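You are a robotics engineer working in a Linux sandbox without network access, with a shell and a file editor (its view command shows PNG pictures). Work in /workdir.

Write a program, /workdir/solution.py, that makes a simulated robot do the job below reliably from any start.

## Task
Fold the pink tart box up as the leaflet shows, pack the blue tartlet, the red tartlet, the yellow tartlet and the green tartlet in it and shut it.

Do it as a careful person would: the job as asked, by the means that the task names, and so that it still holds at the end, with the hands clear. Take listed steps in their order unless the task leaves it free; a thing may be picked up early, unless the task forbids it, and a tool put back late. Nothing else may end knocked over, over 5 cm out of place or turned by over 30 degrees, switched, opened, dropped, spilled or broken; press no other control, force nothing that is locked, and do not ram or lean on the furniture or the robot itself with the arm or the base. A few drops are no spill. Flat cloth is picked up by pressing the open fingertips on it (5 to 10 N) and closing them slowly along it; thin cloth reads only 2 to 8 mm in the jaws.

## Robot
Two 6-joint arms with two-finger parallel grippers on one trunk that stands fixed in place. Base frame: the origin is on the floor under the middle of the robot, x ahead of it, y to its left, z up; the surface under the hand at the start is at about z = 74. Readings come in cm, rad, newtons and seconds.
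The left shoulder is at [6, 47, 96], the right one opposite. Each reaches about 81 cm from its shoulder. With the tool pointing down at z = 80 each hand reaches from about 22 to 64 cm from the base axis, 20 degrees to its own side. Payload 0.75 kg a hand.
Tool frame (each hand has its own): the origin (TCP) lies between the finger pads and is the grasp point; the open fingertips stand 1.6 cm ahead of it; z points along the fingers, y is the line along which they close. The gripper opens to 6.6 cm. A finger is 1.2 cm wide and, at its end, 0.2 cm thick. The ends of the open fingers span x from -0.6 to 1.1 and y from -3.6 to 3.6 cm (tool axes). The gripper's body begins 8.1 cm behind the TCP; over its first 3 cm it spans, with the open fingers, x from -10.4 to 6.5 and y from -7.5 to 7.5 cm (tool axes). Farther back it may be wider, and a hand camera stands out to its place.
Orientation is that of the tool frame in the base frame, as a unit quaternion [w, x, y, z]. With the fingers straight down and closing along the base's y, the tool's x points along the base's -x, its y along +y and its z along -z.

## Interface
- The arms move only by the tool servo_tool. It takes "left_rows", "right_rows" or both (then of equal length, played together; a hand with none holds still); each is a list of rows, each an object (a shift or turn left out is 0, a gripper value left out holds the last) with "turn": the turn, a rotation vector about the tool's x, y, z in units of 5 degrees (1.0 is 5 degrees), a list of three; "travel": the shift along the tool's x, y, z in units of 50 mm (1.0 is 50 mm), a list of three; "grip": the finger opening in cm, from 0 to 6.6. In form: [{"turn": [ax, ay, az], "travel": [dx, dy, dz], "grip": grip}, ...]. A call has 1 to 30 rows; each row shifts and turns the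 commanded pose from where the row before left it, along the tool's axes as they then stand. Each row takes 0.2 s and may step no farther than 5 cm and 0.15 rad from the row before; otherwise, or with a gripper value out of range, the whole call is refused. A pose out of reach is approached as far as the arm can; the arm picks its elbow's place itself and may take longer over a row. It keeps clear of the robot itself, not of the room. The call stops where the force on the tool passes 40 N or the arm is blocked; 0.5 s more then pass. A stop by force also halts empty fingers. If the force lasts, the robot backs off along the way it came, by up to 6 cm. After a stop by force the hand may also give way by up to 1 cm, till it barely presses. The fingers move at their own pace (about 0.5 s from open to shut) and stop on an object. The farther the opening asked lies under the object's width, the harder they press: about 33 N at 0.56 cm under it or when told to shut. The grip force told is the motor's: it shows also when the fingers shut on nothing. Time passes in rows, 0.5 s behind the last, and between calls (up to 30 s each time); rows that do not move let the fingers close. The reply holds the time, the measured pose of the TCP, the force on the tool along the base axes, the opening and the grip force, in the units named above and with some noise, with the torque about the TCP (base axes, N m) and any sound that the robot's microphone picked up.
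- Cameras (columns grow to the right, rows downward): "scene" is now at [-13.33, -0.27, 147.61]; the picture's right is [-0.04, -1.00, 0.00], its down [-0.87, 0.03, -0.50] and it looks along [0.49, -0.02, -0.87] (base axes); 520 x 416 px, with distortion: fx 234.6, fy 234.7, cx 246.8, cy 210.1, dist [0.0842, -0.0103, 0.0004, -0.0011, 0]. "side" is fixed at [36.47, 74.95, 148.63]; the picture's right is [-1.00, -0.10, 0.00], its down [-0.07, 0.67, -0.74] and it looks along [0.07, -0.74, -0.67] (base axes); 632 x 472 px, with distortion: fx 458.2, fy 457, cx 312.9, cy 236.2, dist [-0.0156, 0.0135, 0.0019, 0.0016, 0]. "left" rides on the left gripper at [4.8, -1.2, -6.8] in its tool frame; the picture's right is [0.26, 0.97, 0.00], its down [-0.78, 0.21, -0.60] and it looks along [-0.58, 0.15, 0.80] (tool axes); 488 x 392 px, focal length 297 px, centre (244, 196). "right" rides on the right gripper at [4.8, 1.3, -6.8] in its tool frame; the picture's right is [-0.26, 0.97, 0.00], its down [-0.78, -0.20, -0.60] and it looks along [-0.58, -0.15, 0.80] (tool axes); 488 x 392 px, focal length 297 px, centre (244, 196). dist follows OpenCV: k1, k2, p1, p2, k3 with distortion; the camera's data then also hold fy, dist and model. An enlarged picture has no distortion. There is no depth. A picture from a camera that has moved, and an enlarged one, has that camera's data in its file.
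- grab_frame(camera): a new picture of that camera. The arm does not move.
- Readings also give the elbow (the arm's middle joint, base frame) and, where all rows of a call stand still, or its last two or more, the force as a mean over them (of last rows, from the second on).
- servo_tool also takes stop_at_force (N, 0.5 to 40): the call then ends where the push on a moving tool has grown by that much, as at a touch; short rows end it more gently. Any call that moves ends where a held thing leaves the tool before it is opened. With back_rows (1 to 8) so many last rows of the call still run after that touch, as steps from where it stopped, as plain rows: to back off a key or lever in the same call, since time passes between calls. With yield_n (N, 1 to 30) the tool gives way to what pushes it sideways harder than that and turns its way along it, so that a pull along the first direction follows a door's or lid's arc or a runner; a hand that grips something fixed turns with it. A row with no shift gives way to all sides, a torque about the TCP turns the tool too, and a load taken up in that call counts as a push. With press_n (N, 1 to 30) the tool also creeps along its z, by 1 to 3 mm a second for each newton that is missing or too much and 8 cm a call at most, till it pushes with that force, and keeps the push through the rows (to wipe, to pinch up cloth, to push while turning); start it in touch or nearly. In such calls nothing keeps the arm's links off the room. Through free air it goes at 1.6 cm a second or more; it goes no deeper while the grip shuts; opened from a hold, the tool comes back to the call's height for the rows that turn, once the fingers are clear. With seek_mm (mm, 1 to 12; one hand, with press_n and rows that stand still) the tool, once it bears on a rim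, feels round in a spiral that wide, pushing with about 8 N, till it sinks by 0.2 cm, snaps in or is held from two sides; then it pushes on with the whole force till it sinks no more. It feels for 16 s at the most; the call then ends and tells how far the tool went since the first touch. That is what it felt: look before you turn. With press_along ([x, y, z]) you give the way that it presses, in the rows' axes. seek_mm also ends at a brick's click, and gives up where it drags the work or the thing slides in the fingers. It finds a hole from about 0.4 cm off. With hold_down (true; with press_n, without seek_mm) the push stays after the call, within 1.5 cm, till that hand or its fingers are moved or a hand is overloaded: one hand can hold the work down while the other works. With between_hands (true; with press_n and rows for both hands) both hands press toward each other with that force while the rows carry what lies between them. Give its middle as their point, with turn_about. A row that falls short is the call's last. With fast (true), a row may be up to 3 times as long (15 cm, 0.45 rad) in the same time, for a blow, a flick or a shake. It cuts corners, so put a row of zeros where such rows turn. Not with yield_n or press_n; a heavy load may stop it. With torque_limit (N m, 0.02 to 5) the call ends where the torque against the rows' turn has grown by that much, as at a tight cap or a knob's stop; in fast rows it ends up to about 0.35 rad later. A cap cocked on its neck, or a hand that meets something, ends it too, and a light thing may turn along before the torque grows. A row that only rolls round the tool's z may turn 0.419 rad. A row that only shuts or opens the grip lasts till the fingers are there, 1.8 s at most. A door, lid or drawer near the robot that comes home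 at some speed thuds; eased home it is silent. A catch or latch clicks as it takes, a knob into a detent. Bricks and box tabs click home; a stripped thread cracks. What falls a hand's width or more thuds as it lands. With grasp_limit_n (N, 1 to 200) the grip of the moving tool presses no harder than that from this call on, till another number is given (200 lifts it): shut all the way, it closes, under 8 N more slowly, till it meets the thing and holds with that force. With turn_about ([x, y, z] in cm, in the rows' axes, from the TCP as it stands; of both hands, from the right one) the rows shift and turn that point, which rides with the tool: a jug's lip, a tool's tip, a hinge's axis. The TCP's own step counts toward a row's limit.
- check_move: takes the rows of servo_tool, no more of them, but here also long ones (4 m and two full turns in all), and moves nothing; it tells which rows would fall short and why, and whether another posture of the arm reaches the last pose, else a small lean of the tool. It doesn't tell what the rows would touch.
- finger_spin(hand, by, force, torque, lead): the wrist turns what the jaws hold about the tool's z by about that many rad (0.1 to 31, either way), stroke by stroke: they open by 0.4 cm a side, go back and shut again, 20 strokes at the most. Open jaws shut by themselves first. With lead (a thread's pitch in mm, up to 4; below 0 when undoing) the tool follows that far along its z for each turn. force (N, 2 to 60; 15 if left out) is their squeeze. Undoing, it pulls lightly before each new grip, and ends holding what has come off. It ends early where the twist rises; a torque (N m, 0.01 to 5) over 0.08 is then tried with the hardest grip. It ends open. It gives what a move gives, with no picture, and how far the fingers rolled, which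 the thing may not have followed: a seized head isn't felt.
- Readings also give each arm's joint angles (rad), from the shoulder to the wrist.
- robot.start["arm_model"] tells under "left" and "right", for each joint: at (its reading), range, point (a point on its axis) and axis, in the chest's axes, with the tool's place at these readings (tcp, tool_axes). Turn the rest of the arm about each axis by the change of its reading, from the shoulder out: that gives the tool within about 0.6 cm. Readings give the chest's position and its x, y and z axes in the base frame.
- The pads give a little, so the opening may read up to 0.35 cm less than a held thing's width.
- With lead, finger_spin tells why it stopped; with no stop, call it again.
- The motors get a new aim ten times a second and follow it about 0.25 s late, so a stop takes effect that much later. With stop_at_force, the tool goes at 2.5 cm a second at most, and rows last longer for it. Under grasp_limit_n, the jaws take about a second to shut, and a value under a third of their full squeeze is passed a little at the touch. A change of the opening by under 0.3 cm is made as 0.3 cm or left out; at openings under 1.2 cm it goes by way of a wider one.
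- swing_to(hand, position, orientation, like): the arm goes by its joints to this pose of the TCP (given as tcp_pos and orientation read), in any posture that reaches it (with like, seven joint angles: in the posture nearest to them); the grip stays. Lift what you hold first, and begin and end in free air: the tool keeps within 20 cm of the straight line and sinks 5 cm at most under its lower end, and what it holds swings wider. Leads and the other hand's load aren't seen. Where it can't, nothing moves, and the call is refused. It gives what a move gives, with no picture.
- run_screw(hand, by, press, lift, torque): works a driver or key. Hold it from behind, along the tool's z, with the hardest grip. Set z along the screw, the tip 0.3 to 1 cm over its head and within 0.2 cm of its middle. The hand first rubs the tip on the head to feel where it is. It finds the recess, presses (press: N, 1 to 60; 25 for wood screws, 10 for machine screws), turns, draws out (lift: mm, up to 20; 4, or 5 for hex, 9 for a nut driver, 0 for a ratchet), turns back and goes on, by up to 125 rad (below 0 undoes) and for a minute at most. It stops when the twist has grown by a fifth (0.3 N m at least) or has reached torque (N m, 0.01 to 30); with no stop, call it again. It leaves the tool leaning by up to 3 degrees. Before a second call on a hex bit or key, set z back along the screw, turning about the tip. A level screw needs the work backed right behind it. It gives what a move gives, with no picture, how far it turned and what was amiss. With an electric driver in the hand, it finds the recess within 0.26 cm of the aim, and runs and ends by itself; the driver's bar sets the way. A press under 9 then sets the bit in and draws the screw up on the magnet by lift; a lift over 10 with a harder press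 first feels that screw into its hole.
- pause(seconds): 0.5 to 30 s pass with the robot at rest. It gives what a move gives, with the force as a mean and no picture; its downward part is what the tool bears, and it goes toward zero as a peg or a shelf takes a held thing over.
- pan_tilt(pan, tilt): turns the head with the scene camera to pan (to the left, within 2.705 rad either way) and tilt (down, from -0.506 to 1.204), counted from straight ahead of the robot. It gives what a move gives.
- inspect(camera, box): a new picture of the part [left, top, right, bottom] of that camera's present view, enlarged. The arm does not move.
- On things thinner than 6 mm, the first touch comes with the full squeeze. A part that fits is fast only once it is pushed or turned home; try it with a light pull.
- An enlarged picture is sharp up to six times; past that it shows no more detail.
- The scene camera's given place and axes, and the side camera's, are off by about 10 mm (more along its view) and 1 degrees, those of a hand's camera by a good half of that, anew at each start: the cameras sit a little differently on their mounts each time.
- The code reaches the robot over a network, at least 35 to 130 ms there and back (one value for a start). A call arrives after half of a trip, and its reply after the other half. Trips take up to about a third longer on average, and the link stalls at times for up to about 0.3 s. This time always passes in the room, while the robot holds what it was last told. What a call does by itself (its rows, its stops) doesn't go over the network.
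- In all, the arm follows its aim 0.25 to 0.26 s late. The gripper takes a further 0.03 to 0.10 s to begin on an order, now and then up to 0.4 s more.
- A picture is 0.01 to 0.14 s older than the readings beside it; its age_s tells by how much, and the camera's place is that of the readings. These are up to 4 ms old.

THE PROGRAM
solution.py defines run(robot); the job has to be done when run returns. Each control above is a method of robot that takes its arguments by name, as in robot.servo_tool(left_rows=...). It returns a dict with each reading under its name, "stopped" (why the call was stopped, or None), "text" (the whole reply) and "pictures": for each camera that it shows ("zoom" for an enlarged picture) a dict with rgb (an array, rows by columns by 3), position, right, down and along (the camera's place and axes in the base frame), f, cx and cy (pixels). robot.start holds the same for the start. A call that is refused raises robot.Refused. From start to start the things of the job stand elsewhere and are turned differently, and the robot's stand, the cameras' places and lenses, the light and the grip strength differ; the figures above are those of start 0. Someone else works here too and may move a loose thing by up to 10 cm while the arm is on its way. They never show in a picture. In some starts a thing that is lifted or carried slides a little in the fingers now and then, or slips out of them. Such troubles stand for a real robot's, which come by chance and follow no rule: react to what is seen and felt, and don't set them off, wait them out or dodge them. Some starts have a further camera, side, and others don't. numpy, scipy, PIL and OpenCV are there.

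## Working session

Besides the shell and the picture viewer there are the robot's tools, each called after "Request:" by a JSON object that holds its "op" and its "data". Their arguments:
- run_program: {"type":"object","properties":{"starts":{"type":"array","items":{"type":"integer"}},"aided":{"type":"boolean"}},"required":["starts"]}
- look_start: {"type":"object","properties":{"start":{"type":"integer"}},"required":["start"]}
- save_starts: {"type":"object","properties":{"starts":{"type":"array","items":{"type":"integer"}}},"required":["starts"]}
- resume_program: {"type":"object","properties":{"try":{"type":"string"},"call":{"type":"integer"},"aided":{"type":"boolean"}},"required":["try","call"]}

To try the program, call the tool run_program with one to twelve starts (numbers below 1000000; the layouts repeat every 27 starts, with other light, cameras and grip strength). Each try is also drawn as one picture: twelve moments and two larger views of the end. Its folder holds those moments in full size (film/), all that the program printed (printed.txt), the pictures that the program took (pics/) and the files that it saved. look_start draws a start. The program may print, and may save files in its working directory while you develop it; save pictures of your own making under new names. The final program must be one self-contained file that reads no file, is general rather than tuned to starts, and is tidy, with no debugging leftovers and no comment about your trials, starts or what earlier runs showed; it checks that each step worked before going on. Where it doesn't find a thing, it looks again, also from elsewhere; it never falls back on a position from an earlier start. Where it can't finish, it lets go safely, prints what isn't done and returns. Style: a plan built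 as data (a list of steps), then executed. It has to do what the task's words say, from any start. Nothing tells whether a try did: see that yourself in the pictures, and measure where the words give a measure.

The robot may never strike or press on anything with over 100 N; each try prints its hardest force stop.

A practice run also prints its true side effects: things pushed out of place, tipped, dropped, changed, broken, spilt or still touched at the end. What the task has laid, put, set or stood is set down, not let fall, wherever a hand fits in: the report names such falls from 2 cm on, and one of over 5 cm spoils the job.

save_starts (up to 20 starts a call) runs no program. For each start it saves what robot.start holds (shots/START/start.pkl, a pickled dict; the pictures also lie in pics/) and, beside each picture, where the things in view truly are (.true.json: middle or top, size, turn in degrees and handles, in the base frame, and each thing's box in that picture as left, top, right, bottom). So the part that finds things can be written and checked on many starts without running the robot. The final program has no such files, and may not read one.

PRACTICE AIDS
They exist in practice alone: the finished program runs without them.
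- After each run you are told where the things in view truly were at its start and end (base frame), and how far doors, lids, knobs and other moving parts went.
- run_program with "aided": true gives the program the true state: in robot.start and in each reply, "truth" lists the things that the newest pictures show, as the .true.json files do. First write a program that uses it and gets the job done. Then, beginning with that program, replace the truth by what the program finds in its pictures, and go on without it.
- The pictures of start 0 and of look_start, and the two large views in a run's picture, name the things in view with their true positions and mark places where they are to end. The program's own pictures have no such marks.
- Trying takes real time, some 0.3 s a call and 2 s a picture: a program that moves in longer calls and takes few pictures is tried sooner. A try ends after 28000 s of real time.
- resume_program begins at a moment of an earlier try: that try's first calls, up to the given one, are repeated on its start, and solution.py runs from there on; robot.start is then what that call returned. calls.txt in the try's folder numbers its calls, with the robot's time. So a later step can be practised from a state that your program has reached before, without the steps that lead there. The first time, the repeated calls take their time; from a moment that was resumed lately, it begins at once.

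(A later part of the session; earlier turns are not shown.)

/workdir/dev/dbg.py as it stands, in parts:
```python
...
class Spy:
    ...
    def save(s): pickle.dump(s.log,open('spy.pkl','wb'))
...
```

```bash
cd /workdir && tail -n 142 runs/071_start1032/calls.txt | awk '{printf "%s %s %s | ", $1,$2,substr($4,1,5)}'; echo; ls runs/071_start1032/pics | grep png | awk -F_ '$1>=560' | tr '\n' ' '; cat dev/t.sh; cat fin/pack.py
```

```text
580 1263.8 servo | 581 1267.4 servo | 582 1267.5 inspe | 583 1267.7 inspe | 584 1268.0 inspe | 585 1275.1 servo | 586 1276.5 servo | 587 1277.8 servo | 588 1279.8 servo | 589 1281.0 servo | 590 1282.8 servo | 591 1283.8 servo | 592 1285.9 servo | 593 1287.9 servo | 594 1289.1 servo | 595 1290.8 servo | 596 1290.9 inspe | 597 1291.2 inspe | 598 1291.6 inspe | 599 1291.8 inspe | 600 1294.8 servo | 601 1294.8 grab_ | 602 1297.4 servo | 603 1299.2 inspe | 604 1299.6 inspe | 605 1302.4 servo | 606 1302.4 grab_ | 607 1304.9 servo | 608 1309.1 servo | 609 1310.3 servo | 610 1310.3 grab_ | 611 1311.6 servo | 612 1312.4 servo | 613 1312.5 grab_ | 614 1314.2 servo | 615 1317.0 servo | 616 1318.3 servo | 617 1319.9 servo | 618 1321.5 servo | 619 1322.3 servo | 620 1323.2 servo | 621 1325.4 servo | 622 1326.6 servo | 623 1328.4 servo | 624 1329.4 servo | 625 1331.2 servo | 626 1331.2 inspe | 627 1331.5 inspe | 628 1333.7 servo | 629 1334.9 servo | 630 1336.5 servo | 631 1336.5 inspe | 632 1336.8 inspe | 633 1337.1 inspe | 634 1337.4 inspe | 635 1338.3 inspe | 636 1338.5 inspe | 637 1342.1 servo | 638 1343.2 servo | 639 1343.3 grab_ | 640 1344.6 servo | 641 1344.7 grab_ | 642 1346.4 servo | 643 1347.2 servo | 644 1350.1 servo | 645 1351.5 servo | 646 1353.0 servo | 647 1354.6 servo | 648 1355.4 servo | 649 1357.3 servo | 650 1358.5 servo | 651 1360.3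 servo | 652 1361.3 servo | 653 1363.1 servo | 654 1363.1 inspe | 655 1363.4 inspe | 656 1365.8 servo | 657 1367.0 servo | 658 1368.6 servo | 659 1368.8 inspe | 660 1369.0 inspe | 661 1369.4 inspe | 662 1369.7 inspe | 663 1370.6 inspe | 664 1370.8 inspe | 665 1374.3 servo | 666 1375.5 servo | 667 1375.6 grab_ | 668 1376.9 servo | 669 1376.9 grab_ | 670 1378.7 servo | 671 1381.5 servo | 672 1382.9 servo | 673 1384.5 servo | 674 1386.1 servo | 675 1386.9 servo | 676 1387.6 servo | 677 1388.4 servo | 678 1390.5 servo | 679 1391.9 servo | 680 1393.6 servo | 681 1394.6 servo | 682 1396.6 servo | 683 1396.7 inspe | 684 1396.9 inspe | 685 1399.3 servo | 686 1400.6 servo | 687 1402.2 servo | 688 1403.2 servo | 689 1403.3 inspe | 690 1403.5 inspe | 691 1403.9 inspe | 692 1404.2 inspe | 693 1405.0 inspe | 694 1405.2 inspe | 695 1409.0 servo | 696 1410.2 servo | 697 1410.2 grab_ | 698 1411.5 servo | 699 1411.6 grab_ | 700 1413.3 servo | 701 1416.3 servo | 702 1417.7 servo | 703 1419.2 servo | 704 1420.8 servo | 705 1421.6 servo | 706 1422.4 servo | 707 1423.2 servo | 708 1423.9 servo | 709 1425.9 servo | 710 1427.1 servo | 711 1428.9 servo | 712 1429.9 servo | 713 1432.5 servo | 714 1432.5 inspe | 715 1432.8 inspe | 716 1435.3 servo | 717 1436.5 servo | 718 1438.0 servo | 719 1439.6 servo | 720 1440.9 servo | 721 1442.5 servo | 
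562_zoom.png 564_zoom.png 576_zoom.png 586_zoom.png 587_zoom.png 591_zoom.png 595_zoom.png 597_zoom.png 599_zoom.png 616_zoom.png 624_zoom.png 625_zoom.png 629_zoom.png 630_zoom.png 633_left.png 636_left.png 642_zoom.png 643_zoom.png 644_zoom.png 656_zoom.png 657_zoom.png 658_zoom.png 659_zoom.png 661_left.png 663_zoom.png 664_zoom.png 666_left.png 671_left.png 674_left.png 687_zoom.png 688_zoom.png 692_zoom.png 693_zoom.png 694_zoom.png 695_zoom.png 696_zoom.png 697_zoom.png 700_left.png 702_left.png 715_zoom.png 716_zoom.png 720_zoom.png 721_zoom.png 722_zoom.png 723_zoom.png 724_zoom.png 725_zoom.png 729_left.png 731_left.png 745_zoom.png 746_zoom.png 751_zoom.png 752_zoom.png 753_zoom.png 754_zoom.png 755_zoom.png 756_zoom.png 759_left.png 761_left.png 776_zoom.png 777_zoom.png t () 
{ 
    awk -v a=$2 -v b=$3 '{if(match($0,/^ *#[0-9]+/)){n=substr($1,2)+0} if(n>=a&&n<=b)print}' runs/$1/trace.txt | sed -E 's/<[a-z_<>:0-9]* +/ /' | cut -c1-${4:-170}
}
SLOTS = [(-3.1, -2.0), (3.1, -2.0), (-3.1, 4.3), (3.1, 4.3)]
FINGERS = np.array([(a * (0.55 + wide * t), b * (0.01 + y + thick * t), TIP - 5.4 * t) for t in np.linspace(0, 1.2, 16)
                    for a in (-1, 0, 1) for b in (-1, 1) for wide, y, thick in ((1.75, 0, 0.52), (1.2, 0.1, 1.5), (0.6, 0.2, 2.5))])
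WALLS = cKDTree(np.concatenate([np.linspace(a, b, 60) * (s, 1) for s in (-1, 1) for a, b in (
    ((8.16, -8.16), (8.16, 7.82)), ((0, -7.5), (8.16, -7.5)), ((0, -8.16), (8.16, -8.16)), ((2.3, 7.82), (8.16, 7.82)),
    ((7.5, 14.5), (7.5, 28.5)), ((0, 29.16), (7.2, 29.16)))]))
Carry = namedtuple("Carry", "score hand lean pick place target")


def viewing(bench, point, distance):
    """The hands that can hold their camera a distance from a point, the nearer first, each with its steepest such pose."""
    for hand in sorted(SIDE, key=lambda hand: -point[1] * SIDE[hand]):
        arm, goals = bench.arm[hand], []
        for lean, swerve in product((-20, -10, 0, 10, 20), (0, 30, -30)):
            T = frame(outreach(arm, point, lean, swerve=swerve))
            goals.append(Goal(shifted(T, point - apply(T @ arm.camera, [0, 0, distance])), OPEN))
        goals = [goal for goal in goals if goal.at[2, 3] > TABLE + 9 and bench.leeway(hand, [goal]).min() > 0.5]
        if goals:
            yield hand, goals[0]


def hand_views(bench, points, distance):
    """Pictures of some points from the hands' cameras, one after the other."""
    for point in points:
        for hand, goal in viewing(bench, np.array(point, float), distance):
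            bench.travel(hand, goal)
            picture = bench.rig.hand_picture(hand)
            bench.park(hand)
            yield picture


def find_tartlets(bench):
    """Finds all tartlets anew, with the hands' cameras too where the head's does not show one.
    One that fell may show only its crust."""
    def take(picture, colours):
        for colour in sorted(colours, key=lambda colour: colour in bench.fallen):
            score, foot = spot_tartlet(picture, glazed(picture, colour))
            if score < 0.3 and colour in bench.fallen:
                others = [p for other, p in bench.tartlets.items() if other != colour]
                score, foot = spot_tartlet(picture, glazed(picture, colour) | crusty(picture), others)
            if score > 0.3:
                bench.tartlets[colour] = foot
        return [colour for colour in GLAZE if colour not in bench.tartlets]
    bench.park(*SIDE)
    bench.tartlets = {}
    overview = bench.rig.scene_picture(TABLE_VIEW)
    take(overview, GLAZE)
    missing = take(bench.look(), [colour for colour in GLAZE if colour not in bench.tartlets or in_box(bench, colour)])
    views = hand_views(bench, [(x, y, TABLE) for x, y in ((42, 0), (34, 32), (34, -32), (56, 28), (56, -28))], 36)
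    while missing:
        picture = next(views, None)
        if picture is None:
            raise Failed(f"the {missing[0]} tartlet is not to be seen")
        missing = take(picture, missing)
    return overview


def in_box(bench, colour):
    x, y, _ = apply(inv(bench.B), bench.tartlets[colour])
    return bench.locked and abs(x) < 6 and abs(y) < 6


def off_blank(box, point):
    return -cv2.pointPolygonTest(OUTLINE.astype("f4"), apply(inv(box.frame), point)[:2].tolist(), True)


def off_work(bench, point):
    """How far a tartlet at a point keeps off the way that the blank is dragged and the room that the hands need round it."""
    if bench.locked:
        return off_blank(bench.box, point) - 5
    return min([off_blank(box, point) - 3.8 for box in bench.way_to(FAR)]
               + [off_blank(bench.wanted(spot), point) - 5.8 for spot in (FAR, NEAR, NEAR_WING)])


def finger_room(bench, goal, tartlets):
    """How far the fingers keep off the open box's walls and off some tartlets."""
    points = apply(goal.at, FINGERS + np.sign(FINGERS * Y) * goal.grip / 2)
    local = apply(inv(bench.B), points)
    body = np.interp(points[:, 2] - TABLE, [2.0, 3.2, 3.3], [2.7, 1.0, -9])
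    return min([WALLS.query(local[local[:, 2] < 6.1, :2])[0].min() + 0.2 if bench.locked else 9.0]
               + [(np.linalg.norm(points[:, :2] - p[:2], axis=1) - body).min() for p in tartlets])


def grasp(arm, foot, turn, lean, grip):
    """The fingertips on either side of a tartlet's wall; turn counts from the way that the arm reaches out."""
    R = outreach(arm, foot, lean, swerve=turn)
    return Goal(frame(R, foot + UP * (0.6 + abs(lean) / 120) - R[:, 2] * (TIP - 0.15)), grip)


def best_grasp(bench, hand, foot, lean, grip, others):
    """The score and turn of the grasp that has the most room."""
    options = []
    for turn in range(-160, 161, 10):
        goal = grasp(bench.arm[hand], foot, turn, lean, grip)
        room = min(bench.leeway(hand, [goal, raised(goal, 8)]).min(), 1.0)
        options.append((min(room, finger_room(bench, goal, others) / 0.7 if room > 0 else 0) - abs(turn) / 1500, turn))
    return max(options)


def clearance(bench, start, end, t):
    """How high a tartlet has to be carried a share t of its way: over the other tartlets, and over the box's walls near those."""
    near = apply(inv(bench.B), [start + (end - start) * u for u in (max(t - 0.1, 0), min(t + 0.1, 1))])[:, :2]
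    return 7.0 if bench.locked and (WALLS.query(near)[0].min() < 6 or np.abs(near).max(1).min() < 8) else 3.6


def carrying(bench, foot, plan, t):
    point = foot + (plan.target - foot) * t + UP * clearance(bench, foot, plan.target, t)
    return grasp(bench.arm[plan.hand], point, plan.pick + (plan.place - plan.pick) * t, plan.lean, 0.0)


def plan_carry(bench, colour, targets):
    """The best way to take a tartlet to one of some targets, given for each hand as (point, bonus); None if there is none.
    Ways in which it has been missed before count for less."""
    foot, others = bench.tartlets[colour], [p for other, p in bench.tartlets.items() if other != colour]
    options = []
    for hand, lean in product(SIDE, (0, 10, -10, 20, -20, 30, -30, 40)):
        a, pick = best_grasp(bench, hand, foot, lean, OPEN, others)
        cost = abs(lean) / 500 + 0.15 * bench.missed.count((colour, hand, lean))
        for point, bonus in targets[hand] if a > 0 else []:
            b, place = best_grasp(bench, hand, point, lean, 5.8, others)
            plan = Carry(min(a, b) + bonus - cost, hand, lean, pick, place, point)
            if b > 0 and bench.leeway(hand, [carrying(bench, foot, plan, t) for t in np.linspace(0, 1, 11)]).min() > 0:
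                options.append(plan)
    return max(options, key=lambda plan: plan.score, default=None)


def free_slots(bench, colour):
    """Places in the box that are left for a tartlet, eased away from the others; each hand prefers the two farther from it."""
    others = [apply(inv(bench.B), p)[:2] for other, p in bench.tartlets.items() if other != colour]
    targets = {hand: [] for hand in SIDE}
    for slot in np.array(SLOTS):
        if all(np.linalg.norm(slot - p) > 4 for p in others):
            for p in others * 3:
                slot = np.clip(slot + unit(slot - p) * max(6.1 - np.linalg.norm(slot - p), 0), (-4.2, -2.5), (4.2, 4.6))
            for hand, sign in ((bench.back, -1), (bench.front, 1)):
                targets[hand].append((apply(bench.B, [*slot, CARD]), 0.25 * (sign * (slot[1] - 1) > 0)))
    return targets


def free_spots(bench, colour, overview):
    """Bare places on the table for a tartlet, near where it stands and out of the work's way."""
    foot, others = bench.tartlets[colour], [p for other, p in bench.tartlets.items() if other != colour]
    spots = [p for p in bare_spots(overview)
             if off_work(bench, p) > 1.5 and bench.off_leaflet([p])[0] > 8 and all(np.linalg.norm(p - o) > 8.5 for o in others)]
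    targets = {}
    for hand, arm in bench.arm.items():
        costs = [np.linalg.norm(p - foot) / 100 + max(np.linalg.norm((p - arm.kin.shoulder)[:2]) - 46, 0) / 10 for p in spots]
        targets[hand] = [(spots[i], -costs[i]) for i in np.argsort(costs)[:12:4]]
    return targets


def sight_tartlet(bench, hand, colour, near, within):
    """Where the hand's camera shows a tartlet's foot, which has to be near a point."""
    picture = bench.rig.hand_picture(hand)
    score, rough = spot_tartlet(picture, glazed(picture, colour))
    foot, share = fit_tartlet(picture, colour, rough + UP * (near[2] - TABLE))
    foot = np.r_[(foot if share > 0.6 else rough)[:2], near[2]]
    if score < 0.25 or np.linalg.norm(foot - near) > within:
        raise Failed(f"the {colour} tartlet is no longer where it was")
    return foot


def close_on(bench, hand, colour, goal):
    """Goes down round a tartlet and grips it lightly. It counts as fallen till it has been set down."""
    bench.fallen.add(colour)
    bench.run(hand, [goal], 0.8)
    bench.rig.settle(hand)
    bench.run(hand, [Goal(grip=0.0)], rows=8, grasp_limit_n=5)
    if not 4.7 < bench.arm[hand].width < 5.7:
        raise Failed(f"the {colour} tartlet is not between the fingers")


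def take_tartlet(bench, colour, plan):
    """Takes a tartlet lightly by its wall; gives the place where it stood."""
    hand, arm = plan.hand, bench.arm[plan.hand]
    foot = bench.tartlets[colour] + UP * CARD * in_box(bench, colour)
    take = grasp(arm, foot, plan.pick, plan.lean, OPEN)
    back = -(take.at @ arm.camera)[:3, 2]
    sights = [Goal(shifted(take.at, back * far + UP * max(4.5 - back[2] * far, 0)), OPEN) for far in (6, 4, 2, 0)]
    bench.hover(hand, bench.choose(hand, lambda sight: [sight, raised(sight, 6)], sights), 0.0, 12.0, settle=False)
    foot = sight_tartlet(bench, hand, colour, foot, 2.5)
    take = grasp(arm, foot, plan.pick, plan.lean, OPEN)
    bench.run(hand, [raised(take, 3.3)])
    bench.rig.settle(hand)
    sight_tartlet(bench, hand, colour, foot, 0.8)
    close_on(bench, hand, colour, take)
    return foot


def set_down(bench, plan):
    hand = plan.hand
    put = grasp(bench.arm[hand], plan.target + UP * 0.1, plan.place, plan.lean, 0.0)
    bench.run(hand, [raised(put, 3)], 1.2)
    bench.rig.settle(hand)
    bench.run(hand, [put], 0.5)
    bench.run(hand, [Goal(grip=5.85)] * 3)
    bench.run(hand, [Goal(shifted(put.at, UP * 8))], 1.5, grasp_limit_n=200)
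    bench.park(hand)


def carry_tartlet(bench, colour, plan):
    """Carries a tartlet to the plan's target and sets it down; back where it stood if something goes wrong on the way."""
    hand, arm, box = plan.hand, bench.arm[plan.hand], bench.B
    bench.missed.append((colour, hand, plan.lean))
    foot = take_tartlet(bench, colour, plan)
    try:
        for shares, speed in (([0], 1.0), ((0.1, 0.2, 0.3, 0.4, 0.5), 1.6), ((0.6, 0.7, 0.8, 0.9, 1), 1.6)):
            bench.run(hand, [carrying(bench, foot, plan, t) for t in shares], speed, joints=shares[0] > 0)
            if arm.width < 4.5:
                raise Failed(f"the {colour} tartlet has slipped from the fingers")
        if plan.target[2] > TABLE:
            bench.look()
            plan = plan._replace(target=apply(bench.B @ inv(box), plan.target))
            bench.run(hand, [carrying(bench, foot, plan, 1)], 1.2)
    except Failed:
        if arm.width > 4.5:
            bench.rise(hand, height=9.5)
            bench.run(hand, [grasp(arm, foot + UP * 7, plan.pick, plan.lean, 0.0)], 1.6, joints=True)
            set_down(bench, plan._replace(target=foot, place=plan.pick))
        raise
    set_down(bench, plan)
    bench.fallen.discard(colour)
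    bench.missed.pop()


def turning(bench, middle, tilt, by, option):
    """The path on which a hand takes a tilted tartlet across its wall, turns it by an angle, and sets it on a spot."""
    hand, sign, lean, pick, place, spot = option
    end, path = spot + UP * (resting(tilt - by) + 0.15), []
    for t, up in [(0, 0)] + [(t, 1) for t in np.linspace(0, 1, 7)] + [(1, 0)]:
        point = middle + (end - middle) * t
        point[2] = TABLE + 2.5 + clearance(bench, middle, end, t) if up else point[2]
        R = outreach(bench.arm[hand], point, lean + sign * by * t, swerve=pick + (place - pick) * t)
        path.append(Goal(frame(R, point - R[:, 2] * (TIP - 0.6)), OPEN))
    return path


def turn_over(bench, colour, overview, middle, tilt, facing):
    """Turns a tilted tartlet so far that it settles on its base, or on its rim if it lay upside down."""
    others, by = [p for other, p in bench.tartlets.items() if other != colour], min(tilt - 20, 85)
    spots, options = free_spots(bench, colour, overview), []

    def room(option, part):
        path = turning(bench, middle, tilt, by, option)[part]
        return min(bench.leeway(option[0], path).min(), finger_room(bench, path[0], others) / 0.7, 1.0)
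    for hand, sign, lean in product(SIDE, (1, -1), range(-40, 51, 10)):
        way = middle - bench.arm[hand].kin.shoulder
        across = np.degrees(wrap(np.radians(facing + 90 - 90 * sign) - np.arctan2(way[1], way[0])))
        picks = range(-150, 151, 30) if tilt == 180 else [across]
        pick = max(picks, key=lambda pick: room((hand, sign, lean, pick, pick, middle), slice(2)))
        if -40 <= lean + sign * by <= 50 and room((hand, sign, lean, pick, pick, middle), slice(2)) > 0:
            options += [(hand, sign, lean, pick, pick + more, spot) for more in range(-90, 91, 30) for spot, _ in spots[hand]]
    option = max(options, key=lambda option: room(option, slice(None)) - abs(option[4] - option[3]) / 900, default=None)
    if option is None or room(option, slice(None)) < 0:
        raise Failed(f"there is no way to stand the {colour} tartlet up")
    hand, path = option[0], turning(bench, middle, tilt, by, option)
    bench.hover(hand, path[0], 4.5, 14.0)
    close_on(bench, hand, colour, path[0])
    bench.run(hand, [Goal(goal.at) for goal in path[1:-1]] + [Goal(shifted(path[-1].at, UP * 2))], 1.2, joints=True)
    bench.rig.settle(hand)
    bench.run(hand, [Goal(path[-1].at)], 0.5)
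    bench.run(hand, [path[-1]] * 4 + [raised(path[-1], 6)], 1.2, grasp_limit_n=200)
    bench.park(hand)


def stand_up(bench, colour):
    """Finds the tartlets; looks closely at one that has fallen, and turns it till it stands upright."""
    for _ in range(4):
        overview = find_tartlets(bench)
        if colour not in bench.fallen:
            return overview
        foot = bench.tartlets[colour] + UP * CARD * in_box(bench, colour)
        fits = (fit_posture(picture, colour, foot) for picture in hand_views(bench, [foot + UP * 2], 22))
        _, middle, tilt, facing = next((fit for fit in fits if fit[0] > 0.25), (None,) * 4)
        if tilt == 0:
            return overview
        if tilt:
            turn_over(bench, colour, overview, middle, tilt, facing)
    raise Failed(f"the {colour} tartlet does not stand upright")


def set_aside(bench, colour):
    plan = plan_carry(bench, colour, free_spots(bench, colour, stand_up(bench, colour)))
    if plan is None:
        raise Failed(f"there is no way to move the {colour} tartlet")
    carry_tartlet(bench, colour, plan)


def in_the_way(bench):
    """The tartlets that stand where the box is to be folded, and those that have fallen."""
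    find_tartlets(bench)
    return [colour for colour, foot in bench.tartlets.items() if off_work(bench, foot) < 0 or colour in bench.fallen]


def clear_table(bench):
    for colour in in_the_way(bench):
        set_aside(bench, colour)


def pack(bench, colour):
    """Packs a tartlet, by way of a nearer place on the table where one grasp does not serve for both ends."""
    stand_up(bench, colour)
    plan = plan_carry(bench, colour, free_slots(bench, colour))
    if plan is None or plan.score < 0.4:
        set_aside(bench, colour)
        find_tartlets(bench)
        plan = plan_carry(bench, colour, free_slots(bench, colour))
    if plan is None:
        raise Failed(f"there is no way to pack the {colour} tartlet")
    carry_tartlet(bench, colour, plan)


def is_packed(bench, colour):
    """Whether a tartlet has been set down in the box and is seen there, clear of where the flap comes down."""
    find_tartlets(bench)
    return colour not in bench.fallen and in_box(bench, colour) and apply(inv(bench.B), bench.tartlets[colour])[1] > -3.3
```

```bash
cd /workdir && cat > /tmp/tile.py <<'E'
import sys
from PIL import Image, ImageDraw
run,out,cols,w=sys.argv[1],sys.argv[2],int(sys.argv[3]),int(sys.argv[4]); names=sys.argv[5:]
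h=int(w*.75); im=Image.new('RGB',(cols*w,h*((len(names)+cols-1)//cols)))
for i,n in enumerate(names):
    p=Image.open(f'/workdir/runs/{run}/pics/{n}.png').convert('RGB'); p.thumbnail((w,h)); im.paste(p,(i%cols*w,i//cols*h)); ImageDraw.Draw(im).text((i%cols*w+3,i//cols*h+3),n,fill='yellow')
im.save(out)
E
python3 /tmp/tile.py 071_start1032 pics/f1032.png 4 380 624_zoom 625_zoom 629_zoom 630_zoom 633_left 636_left 642_zoom 643_zoom 644_zoom 656_zoom 657_zoom 658_zoom 659_zoom 661_left 663_zoom 666_left; ls runs/071_start1032/film
```

```text
00_0s.png
01_49s.png
02_85s.png
03_148s.png
04_215s.png
05_339s.png
06_469s.png
07_682s.png
08_804s.png
09_999s.png
10_1175s.png
11_1443s.png
```

View /workdir/pics/f1032.png

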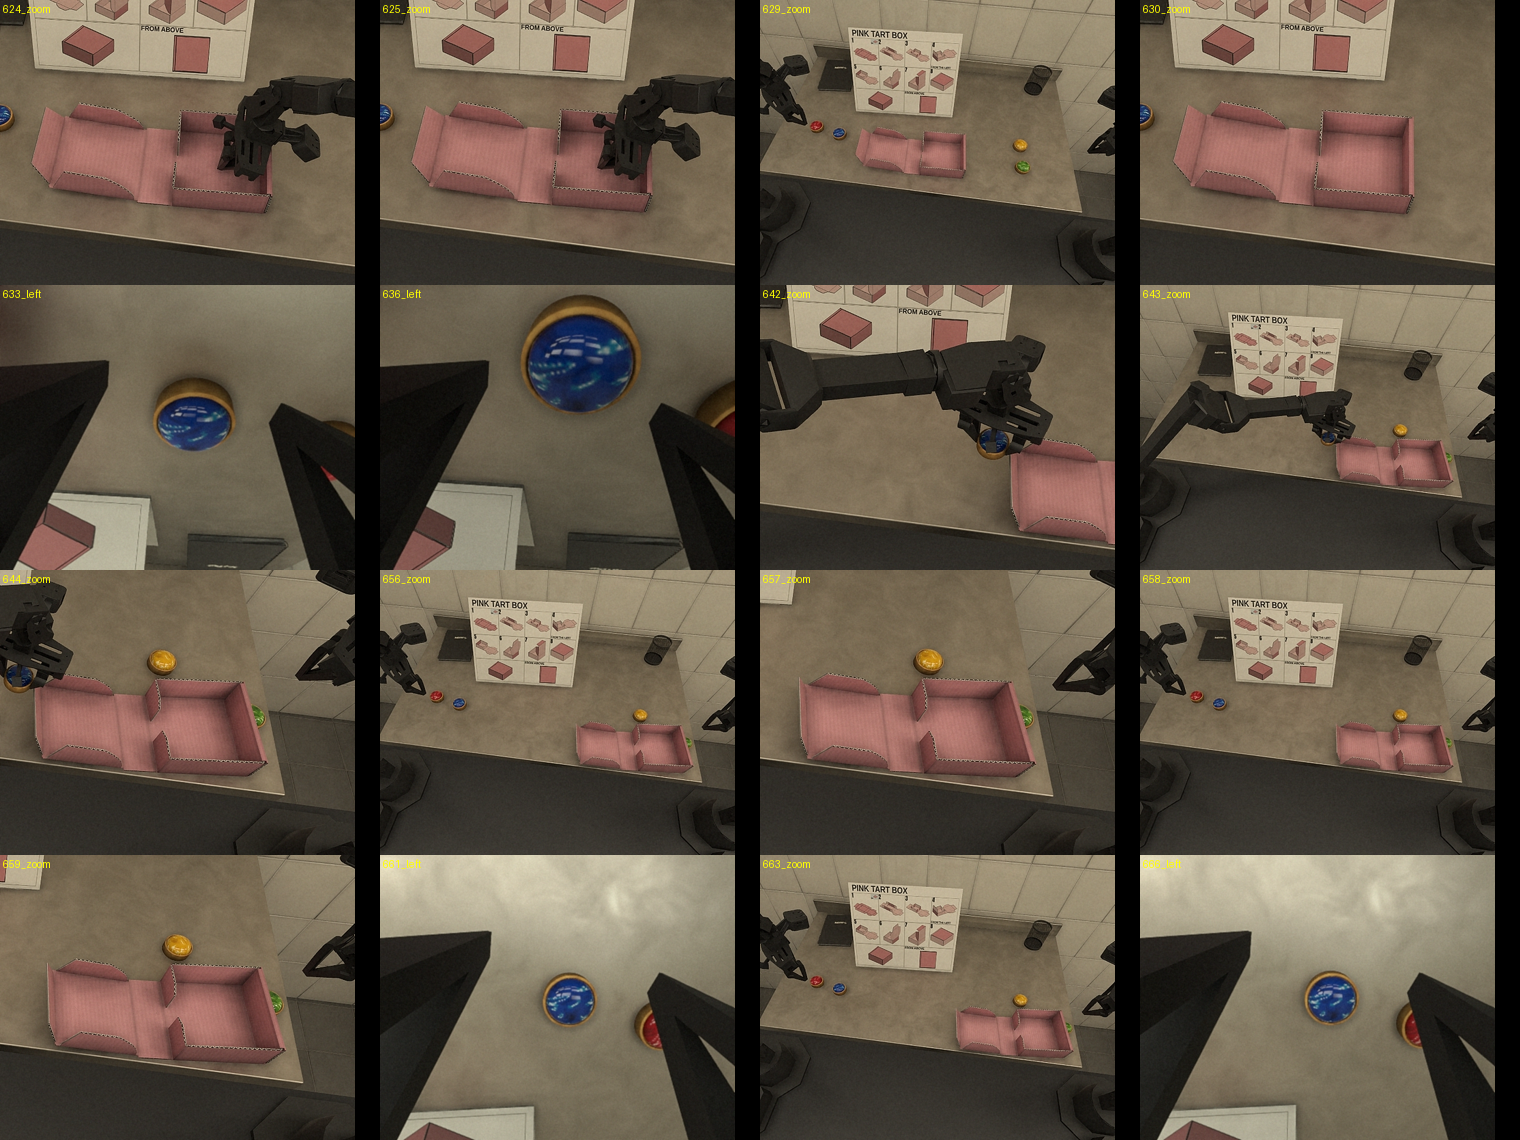

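```bash
cd /workdir && cat fin/box.py && sed -n 60,200p dev/sim.py | cut -c1-260
```

```text
CARD = 0.28
MID = CARD / 2
WING = [(7.7, 14.5), (8.7, 14.65), (9.9, 15.5), (11.3, 17.3), (12.55, 19.7), (12.55, 26.55), (7.7, 28.45)]
EAR = [(8.35, 7.82), (13.7, 7.82), (13.7, 11.7), (12.7, 13.7), (8.35, 13.7)]
HALF = ([(0, -19.87), (2.8, -19.87), (2.9, -20.19), (6.0, -20.19), (6.15, -19.87), (7.7, -19.87), (7.7, -13.86), (8.16, -13.86),
         (8.35, -13.7), (12.7, -13.7), (13.7, -11.7), (13.7, -7.82), (13.87, -7.82), (13.87, 7.82), (13.7, 7.82), (13.7, 11.7),
         (12.7, 13.7), (8.35, 13.7), (8.16, 13.86), (7.7, 13.86)] + WING + [(7.7, 29.16), (7.2, 29.16), (6.1, 33.95), (0, 33.95)])
OUTLINE = np.array(HALF + [(-x, y) for x, y in HALF[-2:0:-1]])
WAYS = {"far": 1, "near": -1}
ENDS = {"front": -1, "back": 1}


def along_outline(polygon, step=0.5):
    """Points along an anticlockwise polygon, and the outward normals there."""
    points, normals = [], []
    for a, b in zip(polygon, np.roll(polygon, -1, 0)):
        length = np.linalg.norm(b - a)
        if length >= 0.8:
            n = int(length / step)
            points += list(a + ((np.arange(n) + 0.5) / n)[:, None] * (b - a))
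            normals += [np.array([b[1] - a[1], a[0] - b[0]]) / length] * n
    return tuple(np.c_[v, np.zeros(len(v))] for v in (points, normals))


def band(half, y0, y1):
    return [(-half, y0), (half, y0), (half, y1), (-half, y1)]


class Panel:
    """A piece of the flat blank, hinged to its parent on a line through root, from which it extends along out."""

    def __init__(self, parent, root, out, corners):
        corners = np.array(corners, float)
        if cv2.contourArea(corners.astype("f4"), True) < 0:
            corners = corners[::-1]
        self.parent, self.root, self.out = parent, np.array([*root, MID]), out
        self.corners = np.c_[corners, np.full(len(corners), MID)]
        self.width = ((self.corners - self.root) @ out).max()
        self.rim, self.rim_out = along_outline(corners, 0.6)
        normals = np.cross(np.roll(self.corners, -1, 0) - self.corners, UP)
        self.normals = np.r_[[UP, -UP], normals].astype("f4")
        self.levels = np.r_[CARD, 0, (normals * self.corners).sum(1)].astype("f4")


PANELS = {"base": Panel(None, (0, 0), Y, band(8.16, -8.16, 8.16)),
          "front wall": Panel("base", (0, -8.16), -Y, band(8.16, -13.86, -8.16)),
          "wall top": Panel("front wall", (0, -13.86), -Y, band(7.7, -14.53, -13.86)),
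          "inner wall": Panel("wall top", (0, -14.53), -Y, band(7.7, -19.87, -14.53)),
          "back wall": Panel("base", (0, 8.16), Y, band(8.16, 8.16, 13.86)),
          "lid": Panel("back wall", (0, 13.86), Y, band(7.7, 13.86, 29.16)),
          "flap": Panel("lid", (0, 29.16), Y, [(-7.2, 29.16), (7.2, 29.16), (6.1, 33.95), (-6.1, 33.95)]),
          **{f"{way} side": Panel("base", (s * 8.16, 0), s * X, np.array(band(2.855, -7.82, 7.82)) + (s * 11.015, 0))
             for way, s in WAYS.items()},
          **{f"{way} {end} ear": Panel(f"{way} side", (0, e * 7.82), e * Y, np.array(EAR) * (s, e))
             for way, s in WAYS.items() for end, e in ENDS.items()},
          **{f"{way} wing": Panel("lid", (s * 7.7, 0), s * X, np.array(WING) * (s, 1)) for way, s in WAYS.items()}}
HINGES = list(PANELS)[1:]


def printed_faces(name):
    """Which faces of a panel are pink: the two large ones and the folds, but not the cut edges."""
    panel = PANELS[name]
    middles = (panel.corners + np.roll(panel.corners, -1, 0)) / 2
    hinged = [other for other in map(PANELS.get, HINGES) if other is panel or other.parent == name]
    return np.r_[True, True, np.any([np.abs((middles - other.root) @ other.out) < 0.01 for other in hinged], 0)]


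PRINTED = {name: printed_faces(name) for name in PANELS}


class Box:
    """The box's place and its hinges' angles in degrees. Its y runs to the lid and its x away from the robot."""

    def __init__(self, x, y, yaw, angle=None):
        self.place = np.array([x, y, yaw], float)
        self.angle = dict(angle or dict.fromkeys(HINGES, 0.0))
        self.frame = frame(rz(yaw) @ np.diag([np.sign(np.cos(yaw)), 1, 1]), [x, y, TABLE])

    def bent(self, angles):
        return Box(*self.place, {**self.angle, **angles})

    def moved(self, place):
        return Box(*place, self.angle)

    def frames(self):
        frames = {"base": self.frame}
        for name in HINGES:
            panel = PANELS[name]
            R = rot(np.array([panel.out[1], -panel.out[0], 0]) * np.radians(self.angle[name]))
            frames[name] = frames[panel.parent] @ frame(R, panel.root - R @ panel.root)
        return frames

    def lowest(self):
        return min(apply(T, PANELS[name].corners)[:, 2].min() for name, T in self.frames().items())

    def cast(self, eye, rays):
        """For each ray the number of the panel that it meets first (-1 for none), and whether on a printed face."""
        depth, hit, face = np.full(len(rays), np.inf), np.full(len(rays), -1), np.zeros(len(rays), bool)
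        for i, (name, T) in enumerate(self.frames().items()):
            panel = PANELS[name]
            slope = (panel.normals @ T[:3, :3].T @ rays.T).astype("f4") + 1e-9
            t = (panel.levels - panel.normals @ apply(inv(T), eye)).astype("f4")[:, None] / slope
            enter = np.where(slope < 0, t, -np.inf)
            first = enter.max(0)
            nearer = (first < np.where(slope > 0, t, np.inf).min(0)) & (first < depth)
            depth[nearer], hit[nearer], face[nearer] = first[nearer], i, PRINTED[name][enter[:, nearer].argmax(0)]
        return hit, face
            for t in json.load(open(p))['things']: th[t['name']]=t
        b=th['pink tart box']; box=[*b['centre'][:2],np.radians(b['yaw'])]
        if 'BOX' in os.environ: box=eval(os.environ['BOX'])
        s.tarts={k:t['centre'] for k,t in th.items() if k.endswith('tartlet') and 'centre' in t and 'goal' not in k}
        s.m=m=mujoco.MjModel.from_xml_string(build(box,s.tarts)); s.d=d=mujoco.MjData(m); s.K={h:Kinematics(h) for h in SIDE}
        s.ix={h:np.array([m.joint(f'{h}{i}').qposadr[0] for i in(0,1,2,3,4,5,'p','m')]) for h in SIDE}; s.u={'left':slice(0,8),'right':slice(8,16)}
        s.hinge=np.array([m.joint(p[0]).qposadr[0] for p in PAN[1:]]); s.names=[p[0] for p in PAN[1:]]
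        s.off={h:s.rng.normal(size=6)*ENV('ERR',0)*np.array([.002,.0015,.0015,.004,.004,.008]) for h in SIDE}
        s.cmd={h:read_pose(st,h) for h in SIDE}; s.aim={h:s.K[h].ik(s.cmd[h],read_joints(st,h)) for h in SIDE}; s.g={h:6.6 for h in SIDE}
        for h in SIDE: d.qpos[s.ix[h]]=np.r_[s.aim[h]+s.off[h],.033,.033]
        s.cam={h:inv(s.cmd[h])@frame(np.c_[tuple(st['pictures'][h][k] for k in('right','down','along'))],st['pictures'][h]['position']) for h in SIDE}
        s.st=st; s.n=s.pics=0; s.locked=False; s.seen={}; s.near={}; s.heard=''; s.frames=[]; s.limit={h:33 for h in SIDE}
        s.gn=[m.geom(i).name for i in range(m.ngeom)]; s.hg={h:[i for i,x in enumerate(s.gn) if x[0]==h[0].upper()] for h in SIDE}
        s.go(.1); s.start=dict(st,**s.reply()); s.start['pictures']=st['pictures']
        if ENV('SYN',0): s.start['pictures']={c:s.grab_frame(c)['pictures'][c] for c in('scene','left','right')}
    def go(s,t,to=None,grip=None):
        m,d=s.m,s.d; n=max(1,round(t/.02)); a0,g0=dict(s.aim),dict(s.g); F=np.zeros(6)
        for i in range(1,n+1):
            for h in SIDE:
                if to and h in to: s.aim[h]=a0[h]+(to[h]-a0[h])*i/n; s.g[h]=g0[h]+(grip[h]-g0[h])*i/n
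                d.ctrl[s.u[h]]=np.r_[s.aim[h]+s.off[h]-SAG,s.g[h]/200,s.g[h]/200]; m.actuator_forcerange[s.u[h]][6:]=(-s.limit[h],33)
            mujoco.mj_step(m,d,20)
            a=d.qpos[s.hinge]; r=m.qpos_spring[s.hinge]
            if not s.locked: pass
            m.qpos_spring[s.hinge]=r+(np.maximum(.66*(a-.21)-r,0)-np.maximum(r-a-.1,0)*(a<.3)*np.isin(s.names,["back wall","lid","flap"]))*.02/3
            A=dict(zip(s.names,np.degrees(a)))
            if not s.locked and A['front wall']>80 and A['front wall']+A['wall top']+A['inner wall']>264:
                s.locked=True; s.heard='a click'
                for k in('front wall','wall top','inner wall'): j=m.joint(k); j.stiffness[0]=8; m.dof_damping[j.dofadr[0]]=.05; m.qpos_spring[j.qposadr[0]]=np.pi/2
            if i%5==0:
                now={}; tot={h:np.zeros(3) for h in SIDE}
                for k in range(d.ncon):
                    c=d.contact[k]; a,b=sorted((s.gn[c.geom1],s.gn[c.geom2]))
                    if a[0] in'LR' or 'table' not in(a,b):
                        mujoco.mj_contactForce(m,d,k,F); now[a,b]=now.get((a,b),0)+F[0]
                        for h in SIDE: tot[h]+=c.frame.reshape(3,3).T@F[:3]*((c.geom2 in s.hg[h])-(c.geom1 in s.hg[h]))
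                for k,v in now.items(): s.seen[k]=max(s.seen.get(k,0),v)
                s.force=tot
                if max(np.linalg.norm(v) for v in tot.values())>35: return True
        for a in s.hg['left']+s.hg['right']:
            for b in (s.hg['right'] if a in s.hg['left'] else [])+([1,0] if s.gn[a][1:] not in('upper','fore') else []):
                if b==0 and s.gn[a][1]=='f': continue
                x=mujoco.mj_geomDistance(m,d,a,b,.02,None)*100
                if x<(1.5 if b>1 else .5): k=s.gn[a],s.gn[b]; s.near[k]=min(s.near.get(k,9),x)
    def contacts(s):
        ab=lambda n:''.join(w[0] for w in n.split()) if ' ' in n and 'tartlet' not in n else n.split()[0]
        t=' '.join('%s-%s:%.0f'%(ab(a),ab(b),v) for (a,b),v in s.seen.items() if v>.5)+''.join(' !%s~%s:%.1f'%(a,b,v) for (a,b),v in s.near.items()); s.seen={}; s.near={}; return t
    def truth(s):
        d=s.d; out=[]
        for n in['box']+list(s.tarts):
            b=d.body(n); R=b.xmat.reshape(3,3); out.append(dict(name='pink tart box' if n=='box' else n,centre=(b.xpos*100).round(1).tolist(),yaw=round(float(np.degrees(np.arctan2(R[1,0],R[0,0]))),1),tilt=round(float(np.degrees(np.arccos(min(1,R[2,2])))))))
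        return out+[dict(name='pink tart box '+n,now=float(np.degrees(a))) for n,a in zip(s.names,d.qpos[s.hinge])]
    def q(s,h): return s.d.qpos[s.ix[h][:6]]-s.off[h]
    def reply(s,stopped=None,text=''):
        r=dict(pictures={},time_s=s.d.time,text=text+('\nheard: '+s.heard if s.heard else ''),stopped=stopped,truth=s.truth()); s.heard=''
        for h in SIDE:
            T=s.K[h].fk(s.q(h)); x,y,z,w=Rotation.from_matrix(T[:3,:3]).as_quat()
            r.update({h+'_tcp_pos':T[:3,3].tolist(),h+'_orientation':[w,x,y,z],h+'_joint angles':np.insert(s.q(h),2,0).tolist(),h+'_gripper_width':round(s.d.qpos[s.ix[h][6:]].sum()*100,2),
                      h+'_gripper_force':round(max(0,-s.d.actuator_force[s.u[h]][6:].mean()),1),h+'_wrist_force':s.force[h].tolist()})
        return r
    def servo_tool(s,grasp_limit_n=None,**kw):
        s.n+=1; rows={h:kw[h+'_rows'] for h in SIDE if kw.get(h+'_rows')}; L={len(r) for r in rows.values()}; assert len(L)==1 and max(L)<=30
        if grasp_limit_n:
            for h in rows: s.limit[h]=min(33,grasp_limit_n)
        for i in range(max(L)):
            to,grip={},{}
            for h,r in rows.items():
                t=np.array(r[i].get('travel',[0,0,0]))*5; a=np.radians(np.array(r[i].get('turn',[0,0,0]))*5)
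                if np.linalg.norm(t)>5 or np.linalg.norm(a)>.15: raise Refused(f'row too long {t} {a}')
                s.cmd[h]=s.cmd[h]@frame(rot(a),t); to[h]=s.K[h].ik(s.cmd[h],s.aim[h]); grip[h]=r[i].get('grip',s.g[h])
            why='out of reach' if any(v is None for v in to.values()) else 'force' if s.go(.2,to,grip) else None
            if why:
                for h in SIDE: s.aim[h]=s.q(h); s.cmd[h]=s.K[h].fk(s.aim[h])
                s.go(.6); return s.reply(why,'STOP '+why)
        s.go(.6); return s.reply()
    def pause(s,seconds): s.n+=1; s.go(seconds); return s.reply()
    def render(s,C,fo,cx,cy,W,H):
        from scipy.spatial import ConvexHull
        m,d=s.m,s.d
        if not hasattr(s,'hull'):
            s.hull={}; c=np.array([[a,b,e] for a in(-1,1) for b in(-1,1) for e in(-1,1)]); t=np.arange(16)*np.pi/8
            for i in range(2,m.ngeom):
                z=m.geom_size[i]; k=m.geom_type[i]; j=m.geom_dataid[i]
                v=c*z if k==6 else m.mesh_vert[m.mesh_vertadr[j]:][:m.mesh_vertnum[j]] if k==7 else np.array([[z[0]*np.cos(a),z[0]*np.sin(a),e*z[1]] for a in t for e in(-1,1)])
                s.hull[i]=(v*100,np.unique(ConvexHull(v*100.).equations.round(4),axis=0))
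        v,u=np.mgrid[:H,:W]; D=np.stack([(u-cx)/fo,(v-cy)/fo,u*0+1.],-1).astype('f4'); dz=D@C[2,:3]
        dep=np.where(dz<0,(74-C[2,3])/np.minimum(dz,-1e-6),1e9); gid=np.where(dz<0,0,-1); sh=np.ones((H,W)); light=C[:3,:3].T@unit([.35,.25,.9])
        for i,(V,E) in s.hull.items():
            T=inv(C)@frame(d.geom_xmat[i].reshape(3,3),d.geom_xpos[i]*100); P=apply(T,V)
            if P[:,2].max()<.1 or (m.geom_group[i]==4 and P[:,2].min()<1): continue
            uv=P[:,:2]/np.maximum(P[:,2:],.1)*fo+[cx,cy]; a=np.clip(uv.min(0),0,[W,H]).astype(int); b=np.clip(uv.max(0)+2,0,[W,H]).astype(int); w=np.s_[a[1]:b[1],a[0]:b[0]]
            if (b<=a).any(): continue
            N=E[:,:3]@T[:3,:3].T; den=D[w]@N.T; t=(N@T[:3,3]-E[:,3])/np.where(abs(den)<1e-9,1e-9,den); tin=np.where(den<0,t,-1e9); t0=tin.max(-1)
            hit=(t0<np.where(den>=0,t,1e9).min(-1))&(t0>0)&(t0<dep[w]); dep[w][hit]=t0[hit]; gid[w][hit]=i; sh[w][hit]=(.55+.45*abs(N@light))[tin.argmax(-1)[hit]]
        img=m.geom_rgba[gid,:3]*sh[...,None]*255; img[gid<0]=150
        return img.astype('u1'),gid
    def shot(s,tag='',at=(0,0,3),az=200,el=30,half=17):
        b=s.d.body('box'); P=b.xpos*100+b.xmat.reshape(3,3)@at; az,el=np.radians([az,el]); z=-np.array([np.cos(az)*np.cos(el),np.sin(az)*np.cos(el),np.sin(el)]); x=unit(np.cross(z,UP))
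        img,g=s.render(frame(np.c_[x,np.cross(z,x),z],P-z*90),190*90/half,190,150,380,300); img[(g!=np.roll(g,1,0))|(g!=np.roll(g,1,1))]//=2
        s.frames.append(cv2.putText(img,tag,(4,14),0,.5,(255,255,0),1))
    def view(s,camera):
        p=dict(s.st['pictures'][camera]); p.pop('dist',None)
        if camera in SIDE:
            C=s.K[camera].fk(s.q(camera))@s.cam[camera]; p.update(position=C[:3,3],right=C[:3,0],down=C[:3,1],along=C[:3,2]); C=s.K[camera].fk(s.q(camera)+s.off[camera])@s.cam[camera]
        else: C=frame(np.c_[p['right'],p['down'],p['along']],p['position'])
        return p,C
    def grab_frame(s,camera):
        s.n+=1; s.pics+=1; p,C=s.view(camera); H,W=p['rgb'].shape[:2]; s.go(.1)
        if ENV('SYN',0): p['rgb']=s.render(C,p['f'],p['cx'],p['cy'],W,H)[0]
        return {'pictures':{camera:p},'truth':s.truth(),'text':''}
    def inspect(s,camera,box):
        s.n+=1; s.pics+=1; p,C=s.view(camera); H,W=p['rgb'].shape[:2]; k=min(W/(box[2]-box[0]),H/(box[3]-box[1])); s.go(.1)
        p.update(f=p['f']*k,cx=(p['cx']-box[0])*k,cy=(p['cy']-box[1])*k)
        if ENV('SYN',0): p['rgb']=s.render(C,p['f'],p['cx'],p['cy'],W,H)[0]
        return {'pictures':{'zoom':p},'truth':s.truth(),'text':''}
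    def dump(s): return [x.copy() for x in(s.d.qpos,s.d.qvel,s.m.qpos_spring,s.m.jnt_stiffness,s.m.dof_damping)],s.cmd,s.aim,s.g,s.locked,s.limit,s.d.time
    def load(s,x):
        (s.d.qpos[:],s.d.qvel[:],s.m.qpos_spring[:],k,c),s.cmd,s.aim,s.g,s.locked,s.limit,s.d.time=x
        for n in s.tarts:
            if ENV('NOTART',0): s.d.joint(n).qpos[0]=s.tarts[n][0]/100+.6
        if s.locked: s.m.jnt_stiffness[k>5]=k[k>5]; s.m.dof_damping[:]=np.maximum(c,s.m.dof_damping)
    def sheet(s,cols=4):
        if s.frames:
            F=s.frames[-12:]; cols=min(cols,len(F)); F+=[F[0]*0]*(-len(F)%cols); cv2.imwrite('/workdir/pics/t.png',np.vstack([np.hstack(F[i:i+cols]) for i in range(0,len(F),cols)])[...,::-1])
if __name__=='__main__':
    import time; n=int(sys.argv[1]); seed=int(sys.argv[2]) if sys.argv[2:] else 0
    w=f'/tmp/sim{n}_{seed}'; os.makedirs(w,exist_ok=True); os.chdir(w); open('log.txt','w'); open('trace.txt','w'); t=time.time(); r=Sim(n,seed); os.environ['LOCAL']='1'
    try: runpy.run_path('/workdir/solution.py')['run'](r)
    finally: r.sheet(); print(open('log.txt').read(),end=''); print('== sim',n,'time',round(r.d.time),'calls',r.n,'pics',r.pics,'real',round(time.time()-t))
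```

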